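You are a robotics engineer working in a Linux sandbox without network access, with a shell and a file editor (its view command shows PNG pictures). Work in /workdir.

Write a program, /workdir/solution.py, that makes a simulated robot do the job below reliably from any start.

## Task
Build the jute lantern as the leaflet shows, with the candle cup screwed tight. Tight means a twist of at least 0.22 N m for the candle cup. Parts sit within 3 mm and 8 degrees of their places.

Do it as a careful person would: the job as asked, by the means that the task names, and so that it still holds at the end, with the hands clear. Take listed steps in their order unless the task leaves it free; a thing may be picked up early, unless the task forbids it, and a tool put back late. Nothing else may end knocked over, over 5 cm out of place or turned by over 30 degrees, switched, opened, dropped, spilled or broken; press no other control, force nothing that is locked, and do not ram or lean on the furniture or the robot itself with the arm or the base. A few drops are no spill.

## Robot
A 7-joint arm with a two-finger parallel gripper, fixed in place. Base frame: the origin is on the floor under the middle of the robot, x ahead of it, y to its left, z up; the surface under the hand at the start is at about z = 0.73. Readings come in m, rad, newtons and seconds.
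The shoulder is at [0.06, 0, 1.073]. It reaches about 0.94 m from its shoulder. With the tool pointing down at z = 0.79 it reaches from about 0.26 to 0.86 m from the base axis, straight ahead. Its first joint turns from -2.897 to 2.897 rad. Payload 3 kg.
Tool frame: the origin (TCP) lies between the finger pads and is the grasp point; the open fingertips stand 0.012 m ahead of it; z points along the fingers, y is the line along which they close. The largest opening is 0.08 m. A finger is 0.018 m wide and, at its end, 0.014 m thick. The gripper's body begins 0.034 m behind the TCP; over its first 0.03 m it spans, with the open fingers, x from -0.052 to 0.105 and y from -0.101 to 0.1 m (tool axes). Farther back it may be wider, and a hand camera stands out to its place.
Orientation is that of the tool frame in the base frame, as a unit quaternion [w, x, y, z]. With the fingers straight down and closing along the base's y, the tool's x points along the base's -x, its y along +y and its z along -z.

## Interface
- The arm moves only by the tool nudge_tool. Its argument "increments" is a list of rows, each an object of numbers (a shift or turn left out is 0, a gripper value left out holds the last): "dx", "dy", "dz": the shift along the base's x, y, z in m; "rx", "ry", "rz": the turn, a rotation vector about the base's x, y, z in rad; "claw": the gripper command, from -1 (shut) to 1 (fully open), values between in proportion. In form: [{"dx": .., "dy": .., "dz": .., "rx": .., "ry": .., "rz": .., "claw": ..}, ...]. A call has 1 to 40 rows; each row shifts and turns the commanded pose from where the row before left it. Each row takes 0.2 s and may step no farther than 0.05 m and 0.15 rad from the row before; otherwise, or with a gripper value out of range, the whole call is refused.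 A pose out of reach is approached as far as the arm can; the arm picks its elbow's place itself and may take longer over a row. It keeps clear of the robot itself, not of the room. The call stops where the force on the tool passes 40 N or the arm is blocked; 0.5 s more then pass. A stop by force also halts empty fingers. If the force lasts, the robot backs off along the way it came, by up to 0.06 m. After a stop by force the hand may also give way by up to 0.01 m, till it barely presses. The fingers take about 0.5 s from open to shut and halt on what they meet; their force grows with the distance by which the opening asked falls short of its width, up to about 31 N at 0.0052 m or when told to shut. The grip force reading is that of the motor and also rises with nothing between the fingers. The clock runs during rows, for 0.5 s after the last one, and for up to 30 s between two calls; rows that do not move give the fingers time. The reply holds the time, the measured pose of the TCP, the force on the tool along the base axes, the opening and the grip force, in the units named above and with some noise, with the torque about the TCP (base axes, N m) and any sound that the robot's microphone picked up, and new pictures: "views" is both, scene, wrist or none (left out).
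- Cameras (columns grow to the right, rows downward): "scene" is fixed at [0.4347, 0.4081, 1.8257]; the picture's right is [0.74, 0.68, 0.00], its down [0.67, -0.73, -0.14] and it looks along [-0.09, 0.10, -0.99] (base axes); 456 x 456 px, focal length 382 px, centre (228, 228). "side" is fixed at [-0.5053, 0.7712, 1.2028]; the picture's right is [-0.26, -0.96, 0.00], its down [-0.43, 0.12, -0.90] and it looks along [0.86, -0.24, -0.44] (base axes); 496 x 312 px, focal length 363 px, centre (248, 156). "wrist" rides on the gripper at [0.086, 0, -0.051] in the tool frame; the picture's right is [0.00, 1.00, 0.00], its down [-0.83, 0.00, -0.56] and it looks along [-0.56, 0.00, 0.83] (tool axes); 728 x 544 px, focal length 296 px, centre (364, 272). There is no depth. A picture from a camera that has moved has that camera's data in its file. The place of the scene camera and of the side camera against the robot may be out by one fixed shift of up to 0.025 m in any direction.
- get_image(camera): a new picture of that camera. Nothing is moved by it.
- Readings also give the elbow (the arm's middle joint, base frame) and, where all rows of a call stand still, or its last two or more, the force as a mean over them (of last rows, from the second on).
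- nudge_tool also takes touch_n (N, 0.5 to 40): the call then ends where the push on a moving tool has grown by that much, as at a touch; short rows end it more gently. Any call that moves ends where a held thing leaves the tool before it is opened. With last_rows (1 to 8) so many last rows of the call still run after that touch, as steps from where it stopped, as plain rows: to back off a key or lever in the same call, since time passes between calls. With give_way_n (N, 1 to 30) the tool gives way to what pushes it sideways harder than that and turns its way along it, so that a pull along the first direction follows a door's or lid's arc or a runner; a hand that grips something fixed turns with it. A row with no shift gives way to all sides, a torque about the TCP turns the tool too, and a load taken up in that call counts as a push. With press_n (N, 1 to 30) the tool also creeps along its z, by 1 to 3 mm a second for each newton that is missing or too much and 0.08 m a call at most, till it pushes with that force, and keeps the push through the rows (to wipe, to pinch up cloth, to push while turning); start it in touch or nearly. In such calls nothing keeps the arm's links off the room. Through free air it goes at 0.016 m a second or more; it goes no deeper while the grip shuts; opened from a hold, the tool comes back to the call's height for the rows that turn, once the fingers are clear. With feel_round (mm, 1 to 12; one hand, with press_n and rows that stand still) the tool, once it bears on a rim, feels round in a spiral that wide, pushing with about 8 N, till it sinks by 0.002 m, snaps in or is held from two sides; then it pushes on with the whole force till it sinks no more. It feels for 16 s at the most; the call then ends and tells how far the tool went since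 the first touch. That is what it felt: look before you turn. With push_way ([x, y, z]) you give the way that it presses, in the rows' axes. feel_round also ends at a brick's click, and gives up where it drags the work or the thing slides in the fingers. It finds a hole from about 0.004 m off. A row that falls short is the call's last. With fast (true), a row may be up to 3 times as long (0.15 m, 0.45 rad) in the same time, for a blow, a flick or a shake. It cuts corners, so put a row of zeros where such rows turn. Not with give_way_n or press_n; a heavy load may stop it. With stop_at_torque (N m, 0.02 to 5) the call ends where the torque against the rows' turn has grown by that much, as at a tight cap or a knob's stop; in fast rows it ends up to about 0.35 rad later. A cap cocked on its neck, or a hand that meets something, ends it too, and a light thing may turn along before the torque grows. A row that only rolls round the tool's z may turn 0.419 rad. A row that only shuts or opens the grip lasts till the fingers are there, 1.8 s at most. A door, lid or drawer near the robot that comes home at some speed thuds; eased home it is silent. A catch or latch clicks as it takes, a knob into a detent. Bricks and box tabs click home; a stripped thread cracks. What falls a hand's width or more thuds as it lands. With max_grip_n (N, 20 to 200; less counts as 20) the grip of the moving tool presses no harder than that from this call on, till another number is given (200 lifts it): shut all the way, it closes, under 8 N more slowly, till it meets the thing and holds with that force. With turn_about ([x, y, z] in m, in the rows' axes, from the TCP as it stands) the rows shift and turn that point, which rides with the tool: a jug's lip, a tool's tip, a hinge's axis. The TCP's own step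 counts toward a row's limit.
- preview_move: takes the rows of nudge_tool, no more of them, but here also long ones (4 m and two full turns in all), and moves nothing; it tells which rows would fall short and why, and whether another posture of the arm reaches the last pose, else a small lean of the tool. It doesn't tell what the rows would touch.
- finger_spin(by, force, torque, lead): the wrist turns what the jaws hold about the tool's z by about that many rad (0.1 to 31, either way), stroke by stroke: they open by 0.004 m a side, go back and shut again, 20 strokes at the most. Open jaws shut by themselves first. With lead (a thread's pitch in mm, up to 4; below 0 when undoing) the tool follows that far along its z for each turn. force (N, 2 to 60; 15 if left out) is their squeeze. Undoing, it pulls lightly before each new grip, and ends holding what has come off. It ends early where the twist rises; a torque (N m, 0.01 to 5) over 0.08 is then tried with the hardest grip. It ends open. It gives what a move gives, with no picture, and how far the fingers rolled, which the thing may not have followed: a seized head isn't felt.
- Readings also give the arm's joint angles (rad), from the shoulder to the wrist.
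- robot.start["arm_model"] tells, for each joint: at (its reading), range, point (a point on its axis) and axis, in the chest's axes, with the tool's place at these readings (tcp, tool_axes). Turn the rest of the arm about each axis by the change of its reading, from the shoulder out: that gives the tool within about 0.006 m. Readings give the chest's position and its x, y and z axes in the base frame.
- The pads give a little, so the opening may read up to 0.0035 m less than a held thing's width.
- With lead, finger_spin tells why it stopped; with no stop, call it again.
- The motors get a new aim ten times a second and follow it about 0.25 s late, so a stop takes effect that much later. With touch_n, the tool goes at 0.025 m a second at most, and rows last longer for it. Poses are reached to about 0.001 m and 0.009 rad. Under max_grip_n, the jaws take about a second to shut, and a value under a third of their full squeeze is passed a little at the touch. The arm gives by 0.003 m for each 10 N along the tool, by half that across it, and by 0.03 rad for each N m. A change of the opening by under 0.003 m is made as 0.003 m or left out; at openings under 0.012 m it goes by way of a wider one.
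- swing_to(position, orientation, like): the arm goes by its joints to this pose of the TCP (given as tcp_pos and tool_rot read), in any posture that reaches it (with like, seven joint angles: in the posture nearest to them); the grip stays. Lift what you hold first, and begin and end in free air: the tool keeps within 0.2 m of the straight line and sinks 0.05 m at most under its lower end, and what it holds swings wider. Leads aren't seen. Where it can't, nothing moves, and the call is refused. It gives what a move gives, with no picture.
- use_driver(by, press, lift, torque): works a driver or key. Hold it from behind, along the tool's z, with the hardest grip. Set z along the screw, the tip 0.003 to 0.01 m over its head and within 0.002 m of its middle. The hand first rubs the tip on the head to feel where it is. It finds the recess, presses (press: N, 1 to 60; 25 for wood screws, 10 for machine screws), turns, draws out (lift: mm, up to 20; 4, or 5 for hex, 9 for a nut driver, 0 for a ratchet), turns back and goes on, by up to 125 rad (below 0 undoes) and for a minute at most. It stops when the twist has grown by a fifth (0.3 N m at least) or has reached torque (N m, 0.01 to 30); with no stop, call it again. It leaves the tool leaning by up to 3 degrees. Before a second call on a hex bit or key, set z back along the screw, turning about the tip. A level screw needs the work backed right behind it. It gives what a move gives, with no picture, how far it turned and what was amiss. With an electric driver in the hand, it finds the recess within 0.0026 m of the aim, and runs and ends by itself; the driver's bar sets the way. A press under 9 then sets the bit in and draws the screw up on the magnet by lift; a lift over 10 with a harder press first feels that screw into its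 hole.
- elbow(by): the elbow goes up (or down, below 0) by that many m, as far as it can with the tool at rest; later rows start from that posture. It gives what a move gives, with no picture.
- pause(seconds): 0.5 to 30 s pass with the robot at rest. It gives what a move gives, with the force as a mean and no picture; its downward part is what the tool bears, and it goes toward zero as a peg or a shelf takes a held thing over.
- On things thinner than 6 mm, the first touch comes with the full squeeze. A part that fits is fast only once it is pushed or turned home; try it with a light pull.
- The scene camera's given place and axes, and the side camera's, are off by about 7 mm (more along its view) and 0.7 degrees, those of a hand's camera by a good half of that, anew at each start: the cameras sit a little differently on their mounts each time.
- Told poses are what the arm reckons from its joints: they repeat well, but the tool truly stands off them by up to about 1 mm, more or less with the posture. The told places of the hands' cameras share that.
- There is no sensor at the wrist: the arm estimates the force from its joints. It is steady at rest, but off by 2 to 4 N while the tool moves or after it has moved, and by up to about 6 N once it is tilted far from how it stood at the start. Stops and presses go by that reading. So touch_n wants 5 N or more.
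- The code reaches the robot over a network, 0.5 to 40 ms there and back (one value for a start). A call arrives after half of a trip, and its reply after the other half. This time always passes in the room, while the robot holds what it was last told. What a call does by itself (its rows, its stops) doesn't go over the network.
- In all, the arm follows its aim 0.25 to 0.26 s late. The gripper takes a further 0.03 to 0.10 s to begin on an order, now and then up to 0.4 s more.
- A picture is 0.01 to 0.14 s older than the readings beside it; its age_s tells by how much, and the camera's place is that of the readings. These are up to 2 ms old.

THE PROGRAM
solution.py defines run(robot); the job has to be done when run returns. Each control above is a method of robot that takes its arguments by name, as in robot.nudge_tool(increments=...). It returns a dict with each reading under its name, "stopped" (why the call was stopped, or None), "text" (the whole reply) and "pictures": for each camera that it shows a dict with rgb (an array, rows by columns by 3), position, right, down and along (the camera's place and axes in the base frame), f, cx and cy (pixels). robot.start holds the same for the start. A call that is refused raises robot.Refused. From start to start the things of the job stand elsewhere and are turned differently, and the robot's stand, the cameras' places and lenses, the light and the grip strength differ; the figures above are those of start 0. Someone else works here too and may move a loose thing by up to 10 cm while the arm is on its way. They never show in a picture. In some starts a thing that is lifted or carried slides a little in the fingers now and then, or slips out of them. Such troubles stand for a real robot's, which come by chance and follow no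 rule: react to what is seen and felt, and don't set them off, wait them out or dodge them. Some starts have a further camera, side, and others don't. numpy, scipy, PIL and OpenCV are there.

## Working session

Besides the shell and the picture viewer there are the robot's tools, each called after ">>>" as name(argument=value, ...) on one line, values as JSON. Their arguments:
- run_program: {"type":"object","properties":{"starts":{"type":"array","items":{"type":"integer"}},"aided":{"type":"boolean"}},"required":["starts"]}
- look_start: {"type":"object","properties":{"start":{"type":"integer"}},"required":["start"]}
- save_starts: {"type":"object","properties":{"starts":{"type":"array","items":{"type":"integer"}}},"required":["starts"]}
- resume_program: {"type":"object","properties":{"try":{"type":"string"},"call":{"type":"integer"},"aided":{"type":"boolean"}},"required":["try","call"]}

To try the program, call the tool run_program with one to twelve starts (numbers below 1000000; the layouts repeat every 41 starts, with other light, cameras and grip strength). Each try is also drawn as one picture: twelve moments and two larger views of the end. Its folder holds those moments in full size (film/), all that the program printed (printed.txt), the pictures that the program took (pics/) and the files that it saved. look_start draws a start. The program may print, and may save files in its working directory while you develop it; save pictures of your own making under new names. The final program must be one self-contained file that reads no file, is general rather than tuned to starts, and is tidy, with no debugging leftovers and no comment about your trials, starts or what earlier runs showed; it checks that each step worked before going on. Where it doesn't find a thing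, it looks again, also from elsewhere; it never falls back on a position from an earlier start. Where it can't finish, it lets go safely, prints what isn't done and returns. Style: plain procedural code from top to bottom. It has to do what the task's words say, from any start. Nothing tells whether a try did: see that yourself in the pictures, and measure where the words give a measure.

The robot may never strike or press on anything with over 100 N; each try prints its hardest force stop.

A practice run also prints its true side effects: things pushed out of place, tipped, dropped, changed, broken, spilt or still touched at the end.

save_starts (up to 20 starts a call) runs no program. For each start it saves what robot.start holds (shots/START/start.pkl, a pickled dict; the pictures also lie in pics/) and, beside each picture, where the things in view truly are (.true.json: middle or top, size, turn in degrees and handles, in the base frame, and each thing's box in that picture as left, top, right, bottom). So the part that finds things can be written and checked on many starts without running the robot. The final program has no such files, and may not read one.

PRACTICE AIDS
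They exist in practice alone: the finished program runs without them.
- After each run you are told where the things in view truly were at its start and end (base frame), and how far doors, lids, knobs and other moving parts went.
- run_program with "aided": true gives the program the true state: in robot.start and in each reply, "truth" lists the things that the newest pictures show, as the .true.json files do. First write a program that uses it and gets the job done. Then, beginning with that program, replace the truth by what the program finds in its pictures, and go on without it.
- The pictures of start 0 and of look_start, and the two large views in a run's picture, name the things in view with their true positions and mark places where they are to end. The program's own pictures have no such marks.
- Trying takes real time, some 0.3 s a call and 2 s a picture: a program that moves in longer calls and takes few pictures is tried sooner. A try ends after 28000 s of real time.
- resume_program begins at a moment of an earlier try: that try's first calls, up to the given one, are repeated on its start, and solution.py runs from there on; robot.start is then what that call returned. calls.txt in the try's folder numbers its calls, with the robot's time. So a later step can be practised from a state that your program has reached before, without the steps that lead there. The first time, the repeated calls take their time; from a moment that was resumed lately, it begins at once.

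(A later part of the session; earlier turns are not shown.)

```bash
cd /workdir; cat src/20*.py src/25*.py
```

```text
# ---------------------------------------------------------------- shapes
# An edge sample is a row of five vectors: its point, the edge's direction, the normals of the two faces that
# meet there, and the side on which it is darker (zero if that depends on the background).

def ring(radius, z, face=1, wall=1, dark=0):
    """The rim of a round face that looks up (face 1) or down; wall -1 is a hole's; dark -1 is darker inside."""
    angles = np.linspace(0, 2 * np.pi, int(np.clip(radius * 3000, 20, 80)), endpoint=False)
    out = np.c_[np.cos(angles), np.sin(angles), 0 * angles]
    return np.stack([out * radius + UP * z, np.cross(UP, out), out * 0 + UP * face, out * wall, out * dark], 1)


def line(start, end, first, second, dark=(0, 0, 0)):
    start, end = np.array(start, float), np.array(end, float)
    count = int(np.clip(np.linalg.norm(end - start) / 0.003, 4, 24))
    shares = (np.arange(count) + 0.75) / (count + 0.5)
    return np.array([[start + (end - start) * share, unit(end - start), first, second, dark] for share in shares])


def around(edges, count=4):
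    """The edges, repeated evenly round the vertical."""
    return np.concatenate([edges @ turn(UP * 2 * np.pi * k / count).T for k in range(count)])


def square(half, z, face=1, wall=1, dark=0, length=None):
    length = length or half
    return around(line([half, -length, z], [half, length, z], UP * face, [wall, 0, 0], [dark, 0, 0]))


def shape(*edges, barrels=(), core=0.0, light=1.0):
    """Barrels are round walls (radius, from, to) seen by their outline; with a core they are a square's corners.

    light weighs brightness against hue.
    """
    return SimpleNamespace(edges=np.concatenate([np.zeros((0, 5, 3)), *edges]), barrels=barrels, core=core, light=light)


def patch(inner, outer, z):
    """Points spread over a level ring."""
    angles, radii = np.arange(90) * 2.4, np.linspace(inner, outer, 90)
    return np.c_[radii * np.cos(angles), radii * np.sin(angles), 0 * radii + z]


def part(name, form, face, height, radius, paint, hue, grip=0.0, width=0.0, period=0.0, squeezes=(), give=0.0075):
    """A part has its origin under its middle. face is the height of the edges that show best from above.

    paint are points that show its hue, which is counted from the foot's. It is held at the height grip, where it
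    is width wide; the opening may then read less by give. squeezes are how far under its width the fingers are
    told to close, if not all the way. period is its symmetry (0: round).
    """
    return SimpleNamespace(name=name, form=form, face=face, height=height, radius=radius, paint=paint,
                           hue=np.array(hue), grip=grip, width=width, period=period, squeezes=squeezes or (width,), give=give)


def drum(colour, radius, height, hue):
    """A drum is squeezed only a little, so that its hole stays round."""
    form = shape(ring(HOLE, height, wall=-1, dark=-1), ring(radius - 0.002, height), ring(radius - 0.0002, 0.0024, -1),
                 barrels=[(radius - 0.0002, 0.0024, height - 0.0024)])
    return part(colour + " drum", form, height, height, radius, patch(0.01, radius - 0.0025, height), hue,
                height - 0.001, 2 * radius, squeezes=(0.006, 0.007, 0.005, 0.008))


def panel_form(thick, end_weight):
    half, top, edges = 0.0378, 0.09, []
    for side in (-1, 1):
        edges.append(line([-half, side * thick, top], [half, side * thick, top], UP, [0, side, 0]))
        edges += [line([side * half, -thick, z], [side * half, thick, z], face, [side, 0, 0])
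                  for z, face in ((top, UP), (0, -UP))] * end_weight
        for face in (-1, 1):
            for low, high in ((0, 0.012), (0.081, top)):
                corner = np.array([side * half, face * thick, 0])
                edges.append(line(corner + UP * low, corner + UP * high, [side, 0, 0], [0, face, 0]))
    return shape(*edges)


def lying_panel(name):
    """A panel on its face, with its top towards x."""
    z = 0.006
    edges = [line([0.045, -0.038, z], [0.045, 0.038, z], UP, [1, 0, 0]),
             line([0.031, -0.028, z], [0.031, 0.028, z], UP, [-1, 0, 0], [-1, 0, 0]),
             line([-0.031, 0.028, z], [0.031, 0.028, z], UP, [0, -1, 0], [0, -1, 0])[::2]]
    edges += [line([0.031, side * 0.038, z], [0.045, side * 0.038, z], UP, [0, side, 0]) for side in (-1, 1)] * 2
    return part(name, shape(around(np.concatenate(edges), 2)), z, 0.007, 0.045, patch(0, 0.03, z), (0, -0.03),
                0.012, 0.076, np.pi, squeezes=(0.018,), give=0.017)


def floor_form():
    ends = [line([0.0405, side * 0.0386, RIM], [0.0455, side * 0.0386, RIM], UP, [0, -side, 0], [0, -side, 0])
            for side in (-1, 1)]
    return shape(square(0.052, RIM), square(0.04585, RIM, wall=-1, dark=-1, length=0.037),
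                 square(0.0402, RIM, dark=1, length=0.034), square(0.035, RIM, wall=-1, dark=-1),
                 around(np.concatenate(ends)), ring(0.0139, 0.02), square(0.0044, 0.02, wall=-1, dark=-1, length=0.0035))


HOLE, RIM, SLOT = 0.0075, 0.018, 0.043
BASE, SHOULDER, TENON, STUD = 0.024, 0.136, 0.156, 0.166

FOOT = part("foot", shape(ring(0.0647, 0.022), ring(0.0069, 0.022, -1), ring(0.0061, SHOULDER), ring(0.0021, STUD),
                          barrels=[(0.0069, BASE, SHOULDER - 0.001), (0.0029, TENON + 0.001, STUD - 0.002)], light=0.4),
            0.022, STUD, 0.065, patch(0.035, 0.06, 0.022), (0, 0))
SQUARE = shape(barrels=[(0.0003, SHOULDER + 0.002, TENON - 0.001)], core=0.0037)
BROWN = drum("brown", 0.029, 0.022, (0.05, 0.02))
RED = drum("red", 0.026, 0.022, (0.21, -0.04))
YELLOW = drum("yellow", 0.023, 0.020, (0.02, 0.17))
WHITE = drum("white", 0.020, 0.018, (-0.05, -0.09))
DISC = part("walnut disc", shape(ring(HOLE, 0.01, wall=-1, dark=-1), ring(0.014, 0.01), ring(0.016, 0.008),
                                 ring(0.016, 0.002, -1), barrels=[(0.016, 0.002, 0.008)]),
            0.01, 0.01, 0.016, patch(0.009, 0.013, 0.01), (0.07, -0.11), 0.0135, 0.032)
FLOOR = part("floor", floor_form(), RIM, 0.02, 0.052, patch(0.017, 0.033, 0.008), (0.01, 0.03), 0.0215, 0.028, np.pi / 2)
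CUP = part("candle cup", shape(ring(0.0187, 0.024, wall=-1), ring(0.0218, 0.024), ring(0.0216, 0.008, -1),
                               barrels=[(0.0217, 0.008, 0.023)]),
           0.024, 0.024, 0.022, patch(0.004, 0.021, 0.024), (0.16, 0.88), 0.02, 0.044)
CANDLE = part("candle", shape(ring(0.0174, 0.04), ring(0.0179, 0.003, -1), barrels=[(0.0179, 0.004, 0.039)]),
              0.04, 0.053, 0.018, patch(0.007, 0.016, 0.04), (-0.1, -0.12), 0.034, 0.036)
PANEL = part("panel", panel_form(0.0025, 1), 0.09, 0.09, 0.038, np.linspace([-0.035, 0, 0.09], [0.035, 0, 0.09], 30),
             (0.01, -0.01), 0.075, 0.007, np.pi, give=0.0035)
EDGE_ON = panel_form(0.002, 3)
FALLEN, LAID = lying_panel("fallen panel"), lying_panel("laid panel")
ROOF = part("roof", shape(square(0.054, 0.013), square(0.054, 0, -1), ring(0.0455, 0.016, dark=1), ring(0.006, 0.036),
                          barrels=[(0.01, 0.023, 0.033)]),
            0.015, 0.036, 0.054, patch(0.02, 0.042, 0.016), (0.01, 0.01), 0.032, 0.02, np.pi / 2)
PEG = part("peg", shape(ring(0.0055, 0.011, dark=1), barrels=[(0.006, 0, 0.01)]), 0.011, 0.011, 0.006,
           patch(0, 0.004, 0.011), (0.1, 0.08))
RINGS = [BROWN, DISC, RED, DISC, YELLOW, DISC, WHITE]
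PARTS = RINGS + [FLOOR, CUP, CANDLE] + [PANEL] * 4 + [ROOF]


# ---------------------------------------------------------------- keeping the hand clear

BODY = np.array([[[-0.022, -0.103, -0.11], [0.022, 0.103, -0.034]], [[-0.033, -0.103, -0.11], [0.033, 0.103, -0.053]],
                 [[-0.055, -0.03, -0.11], [0.0, 0.03, -0.046]], [[0.072, -0.018, -0.11], [0.109, 0.018, -0.04]],
                 [[0.03, -0.018, -0.11], [0.072, 0.018, -0.063]], [[-0.062, -0.062, -0.3], [0.062, 0.062, -0.1]]])


def finger_boxes(opening):
    """The fingers as boxes (low corner, high corner) in the tool's frame."""
    boxes = []
    for half, outer, low, high in ((0.009, 0.014, -0.008, 0.012), (0.0105, 0.021, -0.02, -0.008),
                                   (0.0105, 0.028, -0.036, -0.02)):
        boxes.append([[-half, opening / 2, low], [half, opening / 2 + outer, high]])
        boxes.append([[-half, -opening / 2 - outer, low], [half, -opening / 2, high]])
    return np.array(boxes)


def corners(low, high):
    return np.array(np.meshgrid(*zip(low, high))).reshape(3, -1).T


def thing(kind, pose, score=1.0):
    return SimpleNamespace(kind=kind, pose=pose, score=score)


def bulk(item):
    """Points all over a thing, down to the table."""
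    points = apply(item.pose, np.r_[item.kind.form.edges[::2, 0], item.kind.paint[::3], [UP * item.kind.height]])
    if item.kind is FOOT:
        points = np.r_[points, apply(item.pose, ring(0.007, STUD)[::4, 0])]
    points = np.concatenate([points - UP * drop for drop in np.arange(0, points[:, 2].max() - TABLE, 0.012)])
    points = points[points[:, 2] > TABLE]
    return points[np.unique((points / 0.004).round(), axis=0, return_index=True)[1]]


def obstacles(w, near, but=None):
    """Points on everything known that stands near this place."""
    items = [thing(FOOT, w.foot)] + built(w) + w.loose + w.fixed
    points = np.concatenate([w.leaflet] + [bulk(item) for item in items if item is not but
                                           and np.hypot(*(item.pose[:2, 3] - near[:2])) < 0.3])
    return points[np.hypot(*(points[:, :2] - near[:2]).T) < 0.22]


def built(w):
    """The parts that are on the lantern, with their poses in the room."""
    return [thing(item.kind, w.foot @ item.pose) for item in w.built]


def clearance(tool, opening, points):
    """The smallest gap between the hand and the points; below 0 they are inside it."""
    local = apply(np.linalg.inv(tool), points).astype(np.float32)
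    boxes = np.r_[BODY, finger_boxes(opening)].astype(np.float32)
    local = local[(np.abs(local - [0.025, 0, -0.14]) < [0.11, 0.125, 0.175]).all(1)]
    return np.maximum(boxes[:, :1] - local, local - boxes[:, 1:]).max(2).min(initial=0.02)


def lifted_clear(w, pose, opening, also=()):
    """The pose, within reach and raised until the hand is clear of everything."""
    points = np.concatenate([obstacles(w, pose[:3, 3])] + [bulk(item) for item in also])
    while clearance(within_reach(pose), opening, points) < 0.012:
        pose = shifted(pose, UP * 0.005)
    return within_reach(pose)


def go(w, goal, **options):
    if move(w, goal, **options):
        raise Trouble("the arm met something on its way")


def travel(w, goal, opening=None):
    """Goes to the goal: straight if that is near and free, else up, over everything and down."""
    way = way_between(w.tool, goal, 0.01, 0.1)
    points = obstacles(w, goal[:3, 3]) if len(way) < 12 and not w.held else None
    if points is None or min(clearance(pose, max(opening or 0, w.width), points) for pose in way) < 0.008:
        top = max([TABLE + STUD] + [item.pose[2, 3] + item.kind.height for item in built(w)])
        load = apply(w.held.pose, np.r_[w.held.kind.form.edges[:, 0], [[0, 0, 0]]]) if w.held else np.zeros((1, 3))
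        hang = max(0.02, -(load @ w.tool[2, :3]).min(), -(load @ goal[2, :3]).min())
        height = max(top + hang + 0.025, min(w.tool[2, 3], goal[2, 3]))
        if w.tool[2, 3] < height - 0.002:
            go(w, within_reach(at_height(w.tool, height)), step=0.025)
        go(w, within_reach(at_height(goal, max(height, goal[2, 3]))), opening=opening)
        mend_posture(w)
    go(w, goal, step=0.025, opening=opening)


def mend_posture(w):
    """Brings the elbow back on top if it has wandered to the side."""
    joints = w.reply["joint angles"]
    if abs(joints[2]) > 0.8 and not w.held:
        side = side_of(w.tool[:3, 3])
        like = [side, joints[1] * np.cos(joints[2]), 0.0, joints[3], 0.0, joints[5], -0.8 - wrist_angle(w.tool)]
        go(w, within_reach(at_height(w.tool, max(w.tool[2, 3], 1.08))))
        try:
            take_reply(w, w.robot.swing_to(position=w.reply["tcp_pos"], orientation=w.reply["tool_rot"],
                                           like=[float(angle) for angle in like]))
        except w.robot.Refused:
            take_reply(w, w.robot.elbow(by=0.2))
```

```bash
cd /workdir; cat src/30*.py src/35*.py src/40*.py
```

```text
# ---------------------------------------------------------------- pictures

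def camera_axes(picture):
    left, _, right = np.linalg.svd(np.array([picture["right"], picture["down"], picture["along"]]).T)
    return left @ right


def snap(w):
    """A picture from the hand's camera, taken at rest."""
    picture = take_reply(w, w.robot.nudge_tool(increments=[{}], views="wrist"))["pictures"]["wrist"]
    return make_view(w, picture)


def make_view(w, picture):
    """The picture with the poses of tool and camera, and with a mask of what the hand leaves free."""
    tool = frame(w.tool[:3, 3], camera_axes(picture) @ w.told_mount[:3, :3].T)
    rgb = picture["rgb"].astype(np.float32)
    view = SimpleNamespace(rgb=rgb, tool=tool, camera=tool @ w.mount, f=picture["f"],
                           centre=np.array([picture["cx"], picture["cy"]]) - 0.5)
    view.free = np.zeros(rgb.shape[:2], np.uint8)
    view.free[3:int(project(view, apply(tool, [0.022, 0, -0.033]))[1]), 3:-3] = 255
    for low, high in finger_boxes(w.width):
        cover(view, apply(tool, corners(low - 0.002, high + 0.001)))
    return view


def cover(view, points):
    """Takes the area that these points span out of the picture's mask."""
    if apply(np.linalg.inv(view.camera), points)[:, 2].min() > 0.005:
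        hull = cv2.convexHull(project(view, points).round().astype(np.int32))
        cv2.fillConvexPoly(view.free, hull, 0)
        cv2.polylines(view.free, [hull], True, 0, 7)


def without(view, items):
    """A copy of the view in which these things are masked out."""
    view = SimpleNamespace(**{**vars(view), "free": view.free.copy()})
    for item in items:
        cover(view, apply(item.pose, np.r_[item.kind.form.edges[:, 0], [UP * item.kind.height]]))
    return view


def project(view, points):
    local = (np.asarray(points) - view.camera[:3, 3]) @ view.camera[:3, :3]
    return local[..., :2] / np.maximum(local[..., 2:], 1e-3) * view.f + view.centre


def sample(image, pixels, how=cv2.INTER_LINEAR):
    grid = np.clip(pixels, -99, 9999).astype(np.float32).reshape(len(pixels), -1, 2)
    values = cv2.remap(image, grid[..., 0], grid[..., 1], how, borderMode=cv2.BORDER_REPLICATE)
    return values.reshape(pixels.shape[:-1] + image.shape[2:])


def in_sight(view, pixels):
    return sample(view.free, pixels, cv2.INTER_NEAREST) > 0


def outline(view, form, pose):
    """The shape's edge samples that face the camera: points, pixels, normals in the picture and darker sides."""
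    eye = apply(np.linalg.inv(pose), view.camera[:3, 3])
    edges = [form.edges]
    for radius, low, high in form.barrels:
        if np.hypot(*eye[:2]) > 1.5 * radius:
            for side in (-1, 1):
                out = heading(bearing(eye) + side * np.arccos((radius + form.core) / np.hypot(*eye[:2])))
                rim = out * radius + np.sign(out) * form.core
                edges.append(line(rim + UP * low, rim + UP * high, unit(eye - rim), unit(eye - rim)))
    edges = np.concatenate(edges)
    sight = unit(eye - edges[:, 0])
    edges = edges[((edges[:, 2:4] * sight[:, None]).sum(2).max(1) > 0.05)
                  & (np.abs((edges[:, 1] * sight).sum(1)) < 0.985)]
    points = apply(pose, edges[:, 0])
    pixels = project(view, points)
    along, dark = (project(view, apply(pose, edges[:, 0] + edges[:, k] * 1e-4)) - pixels for k in (1, 4))
    normals = unit(along)[:, ::-1] * [-1, 1]
    keep = in_sight(view, pixels) if len(pixels) else np.zeros(0, bool)
    return points[keep], pixels[keep], normals[keep], np.sign((dark * normals).sum(1).round(9))[keep]


def nearest_edges(view, form, pixels, normals, dark, spread):
    """How far along its normal each sample's edge lies in the picture, and how clear that edge is (0 to 1)."""
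    blur = np.clip(0.5 * spread, 0.7, 2.5)
    reach = np.ceil(2.5 * spread + 3 * blur)
    steps = np.arange(-reach, reach + 0.1, 0.5)
    across = pixels[:, None] + steps[:, None] * normals[:, None]
    along = (normals[:, ::-1] * [-1, 1])[:, None]
    colours = sum(sample(view.rgb, across + along * k, cv2.INTER_CUBIC) for k in np.array([-1.5, 0, 1.5]) * blur) / 3
    mean = colours.mean(1, keepdims=True) + 12
    slope = gaussian_filter1d(colours, 2 * blur, axis=1, order=1) * 3 * blur / np.linalg.norm(mean, axis=2, keepdims=True)
    light = (slope * unit(mean)).sum(2)
    hue = np.linalg.norm(slope - light[..., None] * unit(mean), axis=2)
    strength = np.hypot(light * form.light, hue * 3)
    before, here, after = strength[:, 2:-4], strength[:, 3:-3], strength[:, 4:-2]
    peak = (here >= before) & (here > after) & (light[:, 3:-3] * dark[:, None] <= 0)
    offsets = steps[3:-3] + 0.25 * (after - before) / np.maximum(2 * here - before - after, 1e-9)
    clear = peak * here ** 2 / (here ** 2 + 0.06 ** 2)
    best = (peak * here / (here + 0.15) * np.exp(-0.5 * (offsets / spread) ** 2)).argmax(1)
    rows = np.arange(len(best))
    return np.where(peak[rows, best], offsets[rows, best], 0), clear[rows, best]


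def fit(views, form, pose, slack, spreads=(3, 2, 1.5, 1, 1), mount_slack=None):
    """Moves the shape until its edges lie on those in the pictures.

    slack tells how far it may shift along and turn about its own axes. With mount_slack the camera's seat on
    the hand is fitted as well. Gives the pose and the share of the edges that were found.
    """
    slack = np.r_[slack, np.zeros(6) if mount_slack is None else mount_slack]
    total, found = np.zeros(12), 0.0
    for spread in spreads:
        slopes, offsets, clears = [np.zeros((0, 12))], [[]], [[]]
        for view in views:
            points, pixels, normals, dark = outline(view, form, pose)
            if len(points):
                offset, clear = nearest_edges(view, form, pixels, normals, dark, spread)
                local = apply(np.linalg.inv(view.camera), points)
                pull = np.c_[normals * view.f, -((pixels - view.centre) * normals).sum(1)] / local[:, 2:]
                own = pull @ view.camera[:3, :3].T @ pose[:3, :3]
                arms = apply(np.linalg.inv(pose), points)
                slopes.append(np.c_[own, np.cross(arms, own), -pull, -np.cross(local, pull)] * slack)
                offsets.append(offset)
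                clears.append(clear)
        slopes, offsets, clears = np.concatenate(slopes), np.concatenate(offsets), np.concatenate(clears)
        if len(offsets) < 12:
            return pose, 0.0
        step = np.zeros(12)
        for scale in (1.0, 0.7, 0.5, 0.4):
            weights = clears / (1 + ((offsets - slopes @ step) / (scale * spread)) ** 2) / spread ** 2
            step = np.linalg.solve((slopes.T * weights) @ slopes + np.eye(12), (slopes.T * weights) @ offsets - total)
        total += step
        found = np.mean(clears * np.exp(-((offsets - slopes @ step) / 0.9) ** 2))
        step = step * slack
        pose = pose @ frame(step[:3], turn(step[3:6]))
        for view in views:
            view.camera = view.camera @ frame(step[6:9], turn(step[9:]))
    return pose, found


def from_above(view, centre, half, scale):
    """The picture as a map of the level plane through centre: colours, what is in sight, and the map's points."""
    steps = np.arange(-half, half, scale)
    points = np.dstack(np.meshgrid(steps, steps) + (np.zeros((len(steps), len(steps))),)) + centre
    pixels = project(view, points)
    return sample(view.rgb, pixels, cv2.INTER_CUBIC).clip(0), in_sight(view, pixels), points


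# ---------------------------------------------------------------- the camera's seat, and the leaflet

def features(view, centre):
    """Distinct spots of the picture: their directions in the camera's axes, and what they look like."""
    colours, seen, points = from_above(view, centre, 0.4, 0.0008)
    grey = np.log(colours.mean(2) + 20)
    grey = np.clip(128 + 160 * (grey - cv2.GaussianBlur(grey, (0, 0), 12)), 0, 255).astype(np.uint8)
    finder = cv2.SIFT_create(1200, contrastThreshold=0.03, enable_precise_upscale=True)
    spots, looks = finder.detectAndCompute(grey, cv2.erode(seen.astype(np.uint8), np.ones((9, 9))))
    places = points[0, 0] + np.array([spot.pt + (0,) for spot in spots]) * 0.0008
    return unit(apply(np.linalg.inv(view.camera), places)), looks


def sight_lines(cameras, pairs):
    """For spots seen in two pictures: the two cameras' places and the two directions."""
    first, second = cameras[pairs[:, 0].astype(int)], cameras[pairs[:, 1].astype(int)]
    return (first[:, :3, 3], np.einsum("nij,nj->ni", first[:, :3, :3], pairs[:, 2:5]),
            second[:, :3, 3], np.einsum("nij,nj->ni", second[:, :3, :3], pairs[:, 5:8]))


def misses(cameras, pairs):
    """The angle by which each pair of sight lines fails to meet."""
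    here, one, there, other = sight_lines(cameras, pairs)
    base = there - here
    return (np.cross(one, other) * base).sum(1) / np.linalg.norm(np.c_[np.cross(one, base), np.cross(other, base)], axis=1)


def calibrate(w, views, centre):
    """Finds the camera's seat that makes the pictures agree; gives the points in space that they share."""
    spots = [features(view, centre) for view in views]
    pairs = np.array([[i, j, *spots[i][0][best.queryIdx], *spots[j][0][best.trainIdx]]
                      for i in range(len(views)) for j in range(i)
                      for best, second in cv2.BFMatcher().knnMatch(spots[i][1], spots[j][1], k=2)
                      if best.distance < 0.75 * second.distance])
    cameras = np.array([view.camera for view in views])
    pairs = pairs[np.abs(misses(cameras, pairs)) < 0.06]

    def errors(change):
        return np.r_[misses(cameras @ frame(change[:3], turn(change[3:])), pairs), change * 0.15]

    change = np.zeros(6)
    for scale in (0.01, 0.003, 0.0013):
        change = least_squares(errors, change, loss="cauchy", f_scale=scale, x_scale=0.003).x
    correction = frame(change[:3], turn(change[3:]))
    pairs = pairs[np.abs(misses(cameras @ correction, pairs)) < 0.002]
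    if len(pairs) < 150:
        raise Trouble("the hand's pictures do not agree with each other")
    w.mount = w.mount @ correction
    for view in views:
        view.camera = view.tool @ w.mount
    here, one, there, other = sight_lines(cameras @ correction, pairs)
    across = np.cross(one, other)
    points = here + one * ((np.cross(there - here, other) * across).sum(1) / (across ** 2).sum(1))[:, None]
    return points[np.linalg.norm(across, axis=1) > 0.12]


# ---------------------------------------------------------------- finding parts

def scan(view, kind, centre, half, count):
    """The poses near centre at which the part's top edges match the picture best."""
    scale = 0.001
    colours, seen, points = from_above(view, np.r_[centre[:2], centre[2] + kind.face], half + kind.radius * 1.5, scale)
    colours = cv2.GaussianBlur(colours, (0, 0), 0.8)
    level = cv2.GaussianBlur(colours.mean(2), (0, 0), 4)[..., None] + 15
    slope = (cv2.Sobel(colours, -1, 1, 0) + 1j * cv2.Sobel(colours, -1, 0, 1)) / 8 / level
    grain, rise = (slope ** 2).mean(2), slope.mean(2)
    grain, rise = seen * grain / (np.abs(grain) + 0.025 ** 2), seen * rise / (np.abs(rise) + 0.04)
    image = cv2.GaussianBlur(np.dstack([grain.real, grain.imag, rise.real, rise.imag]).astype(np.float32), (0, 0), 0.7)
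    edges = kind.form.edges[np.abs(kind.form.edges[:, 0, 2] - kind.face) < 0.0035]
    edges = edges[np.abs(edges[:, 1, 2]) < 0.5]
    size = int(kind.radius * 1.5 / scale)
    yaws = np.arange(0, kind.period, 0.07) if kind.period else [0.0]
    scores = []
    for yaw in yaws:
        at, along, dark = ((edges[:, k, 0] + 1j * edges[:, k, 1]) * np.exp(1j * yaw) for k in (0, 1, 4))
        stencil = np.zeros((2 * size + 1, 2 * size + 1, 4), np.float32)
        cells = np.round([at.imag / scale, at.real / scale]).astype(int) + size
        np.add.at(stencil, tuple(cells), -np.c_[(along ** 2).real, (along ** 2).imag, dark.real, dark.imag])
        scores.append(cv2.matchTemplate(image, stencil, cv2.TM_CCORR))
    best = np.max(scores, 0)
    rows, columns = np.nonzero(best == cv2.dilate(best, np.ones((13, 13))))
    order = np.argsort(-best[rows, columns])[:count]
    return [upright(points[i + size, j + size] - UP * kind.face, yaws[np.argmax([s[i, j] for s in scores])])
            for i, j in zip(rows[order], columns[order])]


def hue_of(view, points):
    pixels = project(view, points)
    seen = in_sight(view, pixels)
    if seen.mean() < 0.4:
        return np.full(2, 9.0)
    return -np.diff(np.log(sample(view.rgb, pixels)[seen].mean(0) + 8))


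def likeness(w, view, kind, pose):
    """How well the hue at this pose agrees with the part's (0 to 1)."""
    miss = np.linalg.norm(hue_of(view, apply(pose, kind.paint)) - w.hue - kind.hue)
    return np.exp(-(miss / (0.09 + 0.3 * np.linalg.norm(kind.hue))) ** 3)


def rate(w, views, kind, pose, spreads=(2, 1.5, 1)):
    """Fits a part to the pictures; gives a score for its edges and hue, and its pose."""
    pose, edges = fit(views, kind.form, pose, [0.003, 0.003, 0.001 * min(2, len(views)), 0.03, 0.03, 0.05 * bool(kind.period)], spreads)
    return edges * max(likeness(w, view, kind, pose) for view in views), pose


def spot(w, view, kind, centre, half, count=10):
    """Where the part may be in this picture, as (score, pose), the likeliest first."""
    found = [rate(w, [view], kind, pose) for pose in scan(view, kind, centre, half, count) if likeness(w, view, kind, pose) > 0.1]
    return sorted(found, key=lambda entry: -entry[0])
```

```bash
cd /workdir; cat src/50*.py src/60*.py
```

```text
def look_down(w, point, turn_by, height=0.37):
    """A picture from high over the point, with the hand turned by about this much against the arm."""
    poses = []
    for yaw in side_of(point) + turn_by + np.array([0.0, 0.5, -0.5, 1.0]):
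        axes = hand(yaw, -0.35)
        poses.append(frame(point * [1, 1, 0] + UP * (TABLE + height) - 0.03 * heading(yaw) - axes @ w.mount[:3, 3], axes))
    pose = next((pose for pose in poses if strain(pose) < 1), poses[0])
    travel(w, lifted_clear(w, pose, 0.08), 0.08)
    return snap(w)


def below(view):
    return view.camera[:3, 3] * [1, 1, 0] + UP * BOARD


def find_foot(w):
    """Looks for the round foot with its orange rod, first in the middle of the scene camera's view."""
    scene = w.robot.start["pictures"]["scene"]
    eye, along = np.array(scene["position"]), np.array(scene["along"])
    middle = eye + along * (TABLE - eye[2]) / along[2]
    for aside, turn_by in ((0, 0.0), (0, 1.6), (0.2, 0.8), (-0.2, 0.8), (0, 2.8)):
        view = look_down(w, middle + aside * heading(side_of(middle) + np.pi / 2), turn_by, 0.42)
        found = []
        for pose in scan(view, FOOT, below(view) + UP * (TABLE - BOARD), 0.3, 12):
            pose, edges = fit([view], FOOT.form, pose, [0.004, 0.004, 0.005, 0, 0, 0], (4, 3, 2, 2))
            hue = hue_of(view, apply(pose, FOOT.paint))
            rod = hue_of(view, apply(pose, np.linspace(UP * 0.04, UP * 0.13, 20))) - hue
            if np.linalg.norm(rod - [0.14, 0.18]) < 0.13 and np.linalg.norm(hue - [0.17, 0.25]) < 0.25:
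                found.append((edges, pose, hue))
        if found:
            _, pose, w.hue = max(found, key=lambda entry: entry[0])
            w.foot = at_height(pose, TABLE)
            return view
    raise Trouble("the lantern's foot is nowhere to be seen")


def find_lantern_again(w):
    """Finds the half-built lantern from above, in case it has been moved."""
    kind, seat = (FLOOR, w.built[len(RINGS)].pose) if len(w.built) > len(RINGS) else (FOOT, np.eye(4))
    for turn_by in (0.8, 2.4):
        view = look_down(w, w.foot[:3, 3], turn_by)
        known = w.foot @ seat
        for score, pose in spot(w, view, kind, known[:3, 3], 0.12)[:1]:
            if score > 0.25:
                twist = wrap(yaw_of(pose[:3, :3]) - yaw_of(known[:3, :3]), kind.period) if kind.period else 0.0
                w.foot = upright(pose[:3, 3] * [1, 1, 0] + UP * TABLE, yaw_of(w.foot[:3, :3]) + twist)
                return


def get_bearings(w, kind):
    """Finds the foot, the camera's exact seat and the leaflet."""
    views = [find_foot(w)]
    centre, side = w.foot[:3, 3], side_of(w.foot[:3, 3])
    for aside, turn_by in ((0.18, 0.0), (-0.18, 0.6)):
        views.append(look_down(w, centre + aside * heading(side + np.pi / 2), turn_by))
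    for turn_by, back, rise in ((-1, 0.05, 0.06), (0, 0, 0.04), (1, 0.05, 0.06), (1.9, 0, 0.04), (2.8, 0.05, 0.06)):
        pose = frame(centre + UP * (STUD + rise) + back * heading(side + turn_by), hand(side + turn_by))
        travel(w, lifted_clear(w, pose, 0.08), 0.08)
        views.append(snap(w))
    points = calibrate(w, views, centre + UP * 0.02)
    w.foot, edges = fit(views[3:], kind.form, w.foot, [0.01, 0.01, 0.0005, 0, 0, 0], (12, 8, 5, 3, 2, 1.5, 1))
    if edges < 0.15:
        raise Trouble("the foot is not where it seemed to be")
    w.foot, _ = fit(views[3:], kind.form, w.foot, [0.003, 0.003, 0.0005, 0, 0, 0], (5, 3, 2, 1.5, 1, 1), [0.002] * 3 + [0.004] * 3)
    w.mount = np.linalg.inv(views[3].tool) @ views[3].camera
    find_leaflet(w, points)


def find_leaflet(w, points):
    """Fits the leaflet's slope to the points that stand high behind the foot; it also tells how the table runs."""
    w.depth = heading(side_of(w.foot[:3, 3]))
    points = points[(points[:, 2] > TABLE + 0.04) & (points[:, 2] < TABLE + 0.3) & ((points - w.foot[:3, 3]) @ w.depth > 0.1)]
    best, dice = points[:0], np.random.default_rng(0)
    for _ in range(400 * (len(points) > 30)):
        a, b, c = dice.choice(points, 3)
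        normal = unit(np.cross(b - a, c - a))
        flat = points[np.abs((points - a) @ normal) < 0.004]
        if 0.25 < abs(normal[2]) < 0.8 and len(flat) > len(best):
            best = flat
    if len(best) > 25:
        normal = np.linalg.svd(best - best.mean(0), full_matrices=False)[2][2]
        w.depth = unit(-normal * [1, 1, 0] * np.sign(normal[2]))
        along = np.cross(UP, w.depth)
        rise = np.cross(along, normal) / np.cross(along, normal)[2]
        low, high = np.percentile((best - best.mean(0)) @ along, [1, 99])
        w.leaflet = np.array([best.mean(0) + along * u + rise * (z - best[:, 2].mean())
                              for u in np.arange(low - 0.07, high + 0.07, 0.012) for z in np.arange(TABLE, 1.0, 0.01)])


SURE = 0.33


def judge(w, views, kind, pose):
    """Fits a part to all the pictures that show it, and scores the find."""
    rim = apply(pose, kind.form.edges[::4, 0])
    views = [view for view in views if np.hypot(*(below(view) - pose[:3, 3])[:2]) < 0.3
             and in_sight(view, project(view, rim)).mean() > 0.8]
    if not views:
        return thing(kind, pose, 0.0)
    score, pose = rate(w, views, kind, pose)
    return thing(kind, pose, score * 0.7 ** (len(views) < 2) * (pose[2, 3] > TABLE - 0.004))


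def trust(w, item):
    """A find's score, lowered for each time that the hand has gone to that place in vain."""
    return item.score * 0.4 ** sum(other.kind is item.kind and overlap(item, other) for other in w.mistaken)


def overlap(first, second):
    """Whether two things would have to stand in each other's place."""
    spots = [apply(item.pose, item.kind.paint[::3] if item.kind is PANEL else [[0, 0, 0]]) for item in (first, second)]
    room = sum(0.008 if item.kind is PANEL else item.kind.radius for item in (first, second))
    return np.linalg.norm(spots[0][:, None, :2] - spots[1][:, :2], axis=2).min() < room - 0.004


def askew(view, kind, pose, rises):
    """Poses that look much like this one in the picture: leaning to all sides, and higher or lower."""
    top = apply(pose, UP * kind.face)
    sight = view.camera[:3, 3] - top
    leans = [np.zeros(3)] + [0.2 * heading(k * np.pi / 3) for k in range(6)]
    return [frame(top + sight * rise / sight[2], pose[:3, :3] @ turn(lean)) @ frame(-UP * kind.face)
            for rise in rises for lean in leans]


def rummage(w, views, kind, least, places=None):
    """A slow search for a part that may lean or rest on something, on the boards or near the given places.

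    Gives a list that holds the likeliest find, if that has the least score.
    """
    def unbuilt(pose):
        return not any(item.kind is kind and np.linalg.norm(item.pose[:3, 3] - pose[:3, 3]) < 0.02 for item in built(w))

    leads = [(score, view, pose) for view in views for place in places or [below(view)]
             for score, pose in spot(w, view, kind, place, 0.05 if places else 0.25, 20) if unbuilt(pose)]
    found = [judge(w, views, kind, guess) for _, view, pose in sorted(leads, key=lambda lead: -lead[0])[:8]
             for guess in askew(view, kind, pose, (-0.008, 0, 0.008, 0.016))]
    return sorted((item for item in found if item.score > least and unbuilt(item.pose)), key=lambda item: -trust(w, item))[:1]


def sort_out(w, views):
    """The loose parts that these pictures show. The plainest kinds come first and are masked for the others."""
    items = rummage(w, views, FALLEN, 0.42) if PARTS[len(w.built)] is PANEL else []
    for kind in (FLOOR, ROOF, CUP, RED, YELLOW, CANDLE, WHITE, BROWN, PANEL, DISC):
        count = sum(other is kind for other in PARTS[len(w.built):])
        bare = [without(view, items) for view in views if count]
        poses = [pose for view in bare for score, pose in spot(w, view, kind, below(view), 0.25, 7 + 3 * count)
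                 if score > 0.15]
        for item in sorted((judge(w, bare, kind, pose) for pose in poses), key=lambda item: -trust(w, item)):
            free = not any(overlap(item, other) for other in [thing(FOOT, w.foot)] + items)
            if count and free and item.score > 0.15 and item.pose[2, 3] < BOARD + 0.012:
                items.append(thing(kind, item.pose, trust(w, item)))
                count -= 1
    return items


def survey(w, wanted):
    """Gives a loose part of this kind. Until it is sure of one, it looks over both boards, then farther round."""
    def sure():
        return [item for kind in [wanted] + [FALLEN] * (wanted is PANEL) for item in w.loose
                if item.kind is kind and item.score > SURE]

    along, views = np.cross(UP, w.depth), []
    for stops in (((-0.38, 0, 0.8), (-0.25, 0, 2.4), (0.25, 0, 0.8), (0.38, 0, 2.4)),
                  ((0.3, 0.08, 2.9), (0.3, -0.1, 0), (0, -0.1, 1.6), (-0.3, -0.1, 0), (-0.3, 0.08, 2.9)),
                  ((-0.55, 0, 1.6), (0, 0.08, 2.9), (0.55, 0, 1.6))):
        if not sure():
            for aside, back, turn_by in stops:
                view = look_down(w, w.foot[:3, 3] + aside * along + back * w.depth, turn_by)
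                views.append(without(view, built(w)))
            w.loose = sort_out(w, views)
    if sure():
        return sure()[0]
    w.loose = [item for item in w.loose if item.kind is not wanted]
    for item in rummage(w, [without(view, [item for item in w.loose if item.score > SURE]) for view in views], wanted, 0.15):
        return item
    raise Trouble(f"no {wanted.name} is to be seen")


# ---------------------------------------------------------------- taking a part

RAISING = (0.0, -0.7, 0.025)


def grasp(kind, yaw, pitch, along):
    """The tool's pose in a part's frame when it holds the part, this far along x from its middle."""
    axes = hand(yaw, pitch)
    return frame([along, 0, kind.grip - 0.008 + 0.009 * abs(np.sin(pitch))] - 0.008 * axes[:, 2], axes)


def grasps(kind):
    """The ways to hold a part, as yaw, pitch and place along it."""
    if kind is LAID:
        return [RAISING]
    flat = kind is PANEL or kind is FALLEN
    yaws = np.arange(0, 6.28, np.pi if flat else np.pi / 4 if kind is FLOOR else np.pi / 12)
    return [(yaw, pitch, along) for along in ((0, 0.025, -0.025) if flat else (0,))
            for pitch in (0, -0.2, 0.2, -0.35, 0.35, -0.5, 0.5, -0.65) for yaw in yaws]


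def crowding(tool, opening, points):
    """How badly the hand lacks room; above 1 it is out of the question."""
    lowest = min(apply(tool, corners(*box))[:, 2].min() for box in BODY)
    room = min(clearance(tool, opening, points), lowest - BOARD)
    return 20 * max(0, 0.01 - room) + 150 * max(0, 0.003 - room)


def plan_grip(w, item):
    """The best way to hold a part, upright if there is room and reach: the tool's pose in its frame, and the opening."""
    kind, best = item.kind, (9, None, None)
    points = obstacles(w, item.pose[:3, 3], but=item)
    for yaw, pitch, along in grasps(kind):
        hold = grasp(kind, yaw, pitch, along)
        for spare in (0.008,) if kind is FLOOR else (0.016, 0.008):
            opening = min(0.08, kind.width + spare)
            cost = strain(item.pose @ hold) + 0.6 * abs(pitch) + 0.5 * max(pitch, 0) - 5 * spare
            cost += (0.15 + (kind is CUP)) * bool(pitch) + 0.4 * (kind is PANEL and along != 0)
            if cost < best[0]:
                cost += crowding(item.pose @ hold, opening, points)
                best = min(best, (cost, hold, opening), key=lambda entry: entry[0])
    if best[0] > 1.9:
        raise Trouble(f"the hand has no room to take the {kind.name}")
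    return best[1:]


def facing(w, axes, point, distance, slant):
    """The tool's pose from which the camera sees the point at this distance, slant off the fingers' direction."""
    return frame(point - axes @ (w.mount[:3, 3] + distance * np.array([-np.sin(slant), 0, np.cos(slant)])), axes)


def top_first(view, pose):
    """A lying panel's pose, turned so that x runs to its top, where the winding leaves a dark gap."""
    strip = np.array([[x, y, 0.006] for x in (0.0275, 0.0285, 0.0295) for y in np.linspace(-0.022, 0.022, 20)])
    return min(pose, pose @ upright([0, 0, 0], np.pi), key=lambda pose: sample(view.rgb, project(view, apply(pose, strip))).mean())


def examine(w, item):
    """Measures a part from close by, and the pegs round it. Ends just over it; gives the grip and its opening."""
    kind = item.kind
    hold, opening = plan_grip(w, item)
    pose = facing(w, (item.pose @ hold)[:3, :3], apply(item.pose, UP * kind.face), 0.09 + 1.3 * kind.radius, 0.25)
    travel(w, lifted_clear(w, pose, 0.08), 0.08)
    first = snap(w)
    found = spot(w, first, kind, item.pose[:3, 3], 0.02, 3) + [rate(w, [first], kind, item.pose, (6, 4, 2, 1.5, 1))]
    score, pose = max(found, key=lambda entry: entry[0])
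    if score < 0.12:
        raise Trouble(f"the {kind.name} is not where it was seen")
    item.pose = top_first(first, pose) if kind is FALLEN or kind is LAID else pose
    bare = without(first, w.loose)
    pegs = spot(w, bare, PEG, at_height(item.pose, BOARD)[:3, 3], kind.radius + 0.04, 8)
    w.fixed += [thing(PEG, pose) for score, pose in pegs if score > 0.3]
    hold, opening = plan_grip(w, item)
    travel(w, lifted_clear(w, shifted(item.pose @ hold, UP * (kind.height - kind.grip + 0.035)), opening), opening)
    slack = [0.003, 0.003, 0.003, 0.05, 0.05, 0.05 * bool(kind.period)]
    views = [first, snap(w)]
    fits = [fit(views, kind.form, guess, slack, (6, 4, 3, 2, 1.5, 1, 1)) for guess in askew(first, kind, item.pose, [0])]
    item.pose, edges = max(fits, key=lambda entry: entry[1] + 0.04 * (entry is fits[0]))
    if edges < 0.3:
        raise Trouble(f"the {kind.name} does not look right from close by")
    if np.linalg.norm(lean_of(item.pose[:3, 2])) < 0.04:
        pivot = apply(item.pose, UP * kind.face)
        item.pose = upright(pivot - UP * kind.face, yaw_of(item.pose[:3, :3]))
    return hold, opening


def close_on(w, kind, opening):
    for squeeze in kind.squeezes:
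        if -0.0015 < kind.width - grip(w, kind.width - squeeze) < kind.give and w.reply["finger_force"] > 3:
            return
        grip(w, opening)
    raise Trouble(f"the fingers did not close on the {kind.name}")


def straddle(w, item, hold, opening):
    """Lowers the open fingers round the part; if they touch something, again a little to either side."""
    kind, up = item.kind, item.pose[:3, 2]
    for aside in 0, 0.0015, -0.0015:
        goal = item.pose @ hold @ frame([0, aside, 0])
        go(w, shifted(goal, up * (kind.height - kind.grip + 0.02)), step=0.01)
        if feel(w, shifted(goal, up * 0.005), 0.003) and feel(w, goal) or w.tool[2, 3] < goal[2, 3] + 0.0025:
            return
    w.fixed += [thing(PEG, frame(apply(w.tool, [0, side * (opening / 2 + 0.007), 0.012]) - UP * PEG.height))
                for side in (-1, 1)]
    raise Trouble(f"the fingers touched something beside the {kind.name}")


def take(w, item):
    """Grips a loose part and lifts it off its place."""
    kind = item.kind
    try:
        hold, opening = examine(w, item)
        straddle(w, item, hold, opening)
        before = np.linalg.inv(w.tool) @ item.pose
        close_on(w, kind, opening)
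    except Trouble:
        w.mistaken.append(item)
        raise
    w.loose = [other for other in w.loose if other is not item]
    before[1, 3] -= apply(before, UP * (kind.grip - 0.005))[1]
    w.held = SimpleNamespace(kind=kind, pose=before, width=w.width, home=item.pose)
    seen, w.held.edges = in_fingers(snap(w), kind, before)
    w.held.pose = sideways_from(seen, kind, before)
    w.held.bias = np.linalg.inv(seen) @ w.held.pose
    go(w, shifted(w.tool, UP * 0.025), step=0.005)


def in_fingers(view, kind, guess):
    """Fits the held part from this guess: its pose in the tool's frame, and the share of its edges found."""
    form = kind.form
    if kind is PANEL:  # seen edge on, and standing out in front of the fingers
        form, view = EDGE_ON, SimpleNamespace(**{**vars(view), "free": np.ones_like(view.free)})
    slack = [0.001, 0.001, 0.001, 0.02, 0.02, 0.03 * bool(kind.period)]
    pose, edges = fit([view], form, view.tool @ guess, slack, (5, 3, 2, 1.5, 1, 1))
    return np.linalg.inv(view.tool) @ pose, edges


def sideways_from(seen, kind, known):
    """The known pose, with what one picture tells well taken from the seen one: the shift and turns sideways."""
    axes = turn(turn_of(seen[:3, :3] @ known[:3, :3].T) * [kind is PANEL, 0, 1]) @ known[:3, :3]
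    top = apply(known, UP * kind.face) * [1, 0, 1] + apply(seen, UP * kind.face) * [0, 1, 0]
    return frame(top - axes[:, 2] * kind.face, axes)


def check_grip(w, view):
    """Measures how the part sits in the fingers, and searches for it there if it has slid."""
    held, kind = w.held, w.held.kind
    last = held.pose @ np.linalg.inv(held.bias)
    seen, edges = in_fingers(view, kind, last)
    if edges < 0.85 * held.edges:
        for down in np.arange(0, 0.013, 0.0025):
            for ahead, tilt in ((0, 0), (0.003, 0), (-0.003, 0), (0, 0.1), (0, -0.1)):
                other, more = in_fingers(view, kind, frame([ahead, 0, down], turn([0, tilt, 0])) @ last)
                if more > edges + 0.08:
                    seen, edges = other, more
    if edges < 0.5 * held.edges:
        raise Trouble(f"the {kind.name} sits badly in the fingers")
    seen = seen @ held.bias
    top = apply(held.pose, UP * kind.face)
    slide = np.cross(apply(seen, UP * kind.face) - top, unit(top - w.mount[:3, 3]))[1]
    tilt = turn_of(seen[:3, :3] @ held.pose[:3, :3].T)[1]
    held.pose = seen if abs(slide) > 0.0008 or abs(tilt) > 0.03 else sideways_from(seen, kind, held.pose)


def let_go(w):
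    """Opens the fingers and draws the hand off upwards."""
    kind, w.held = w.held.kind, None
    grip(w, kind.width + 0.007)
    go(w, shifted(w.tool, UP * (kind.height - kind.grip + 0.03)), step=0.01)


def set_down(w, poses, *next_holds):
    """Sets the held part down in the one of these poses that best suits the hand, now and for the next holds."""
    def cost(pose):
        return sum(strain(pose @ hold) + abs(stretch(pose @ hold) - 0.5) + crowding(pose @ hold, 0.08, points) for hold in holds)

    holds, points = [np.linalg.inv(w.held.pose), *next_holds], obstacles(w, poses[0][:3, 3])
    pose = min(poses, key=cost)
    travel(w, shifted(pose @ holds[0], UP * 0.03))
    feel(w, shifted(pose @ holds[0], -UP * 0.003))
    let_go(w)
    return pose


def stand_up(w, item):
    """Lays a fallen panel on the bench, grips it there at a slant, and swings it upright."""
    places = turns(w.bench, 24)
    take(w, item)
    take(w, thing(LAID, set_down(w, places, grasp(LAID, *RAISING))))
    on_end = frame([0.0035, 0, 0.045], turn([0, -np.pi / 2, 0]))
    pose = set_down(w, [place @ on_end for place in places]) @ np.linalg.inv(on_end)
    go(w, w.tool @ frame([0, 0, -0.04]), step=0.01)
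    return thing(PANEL, pose @ upright([0, 0, 0], np.pi / 2))


def pick(w, kind):
    item = survey(w, kind)
    take(w, stand_up(w, item) if item.kind is FALLEN else item)
```

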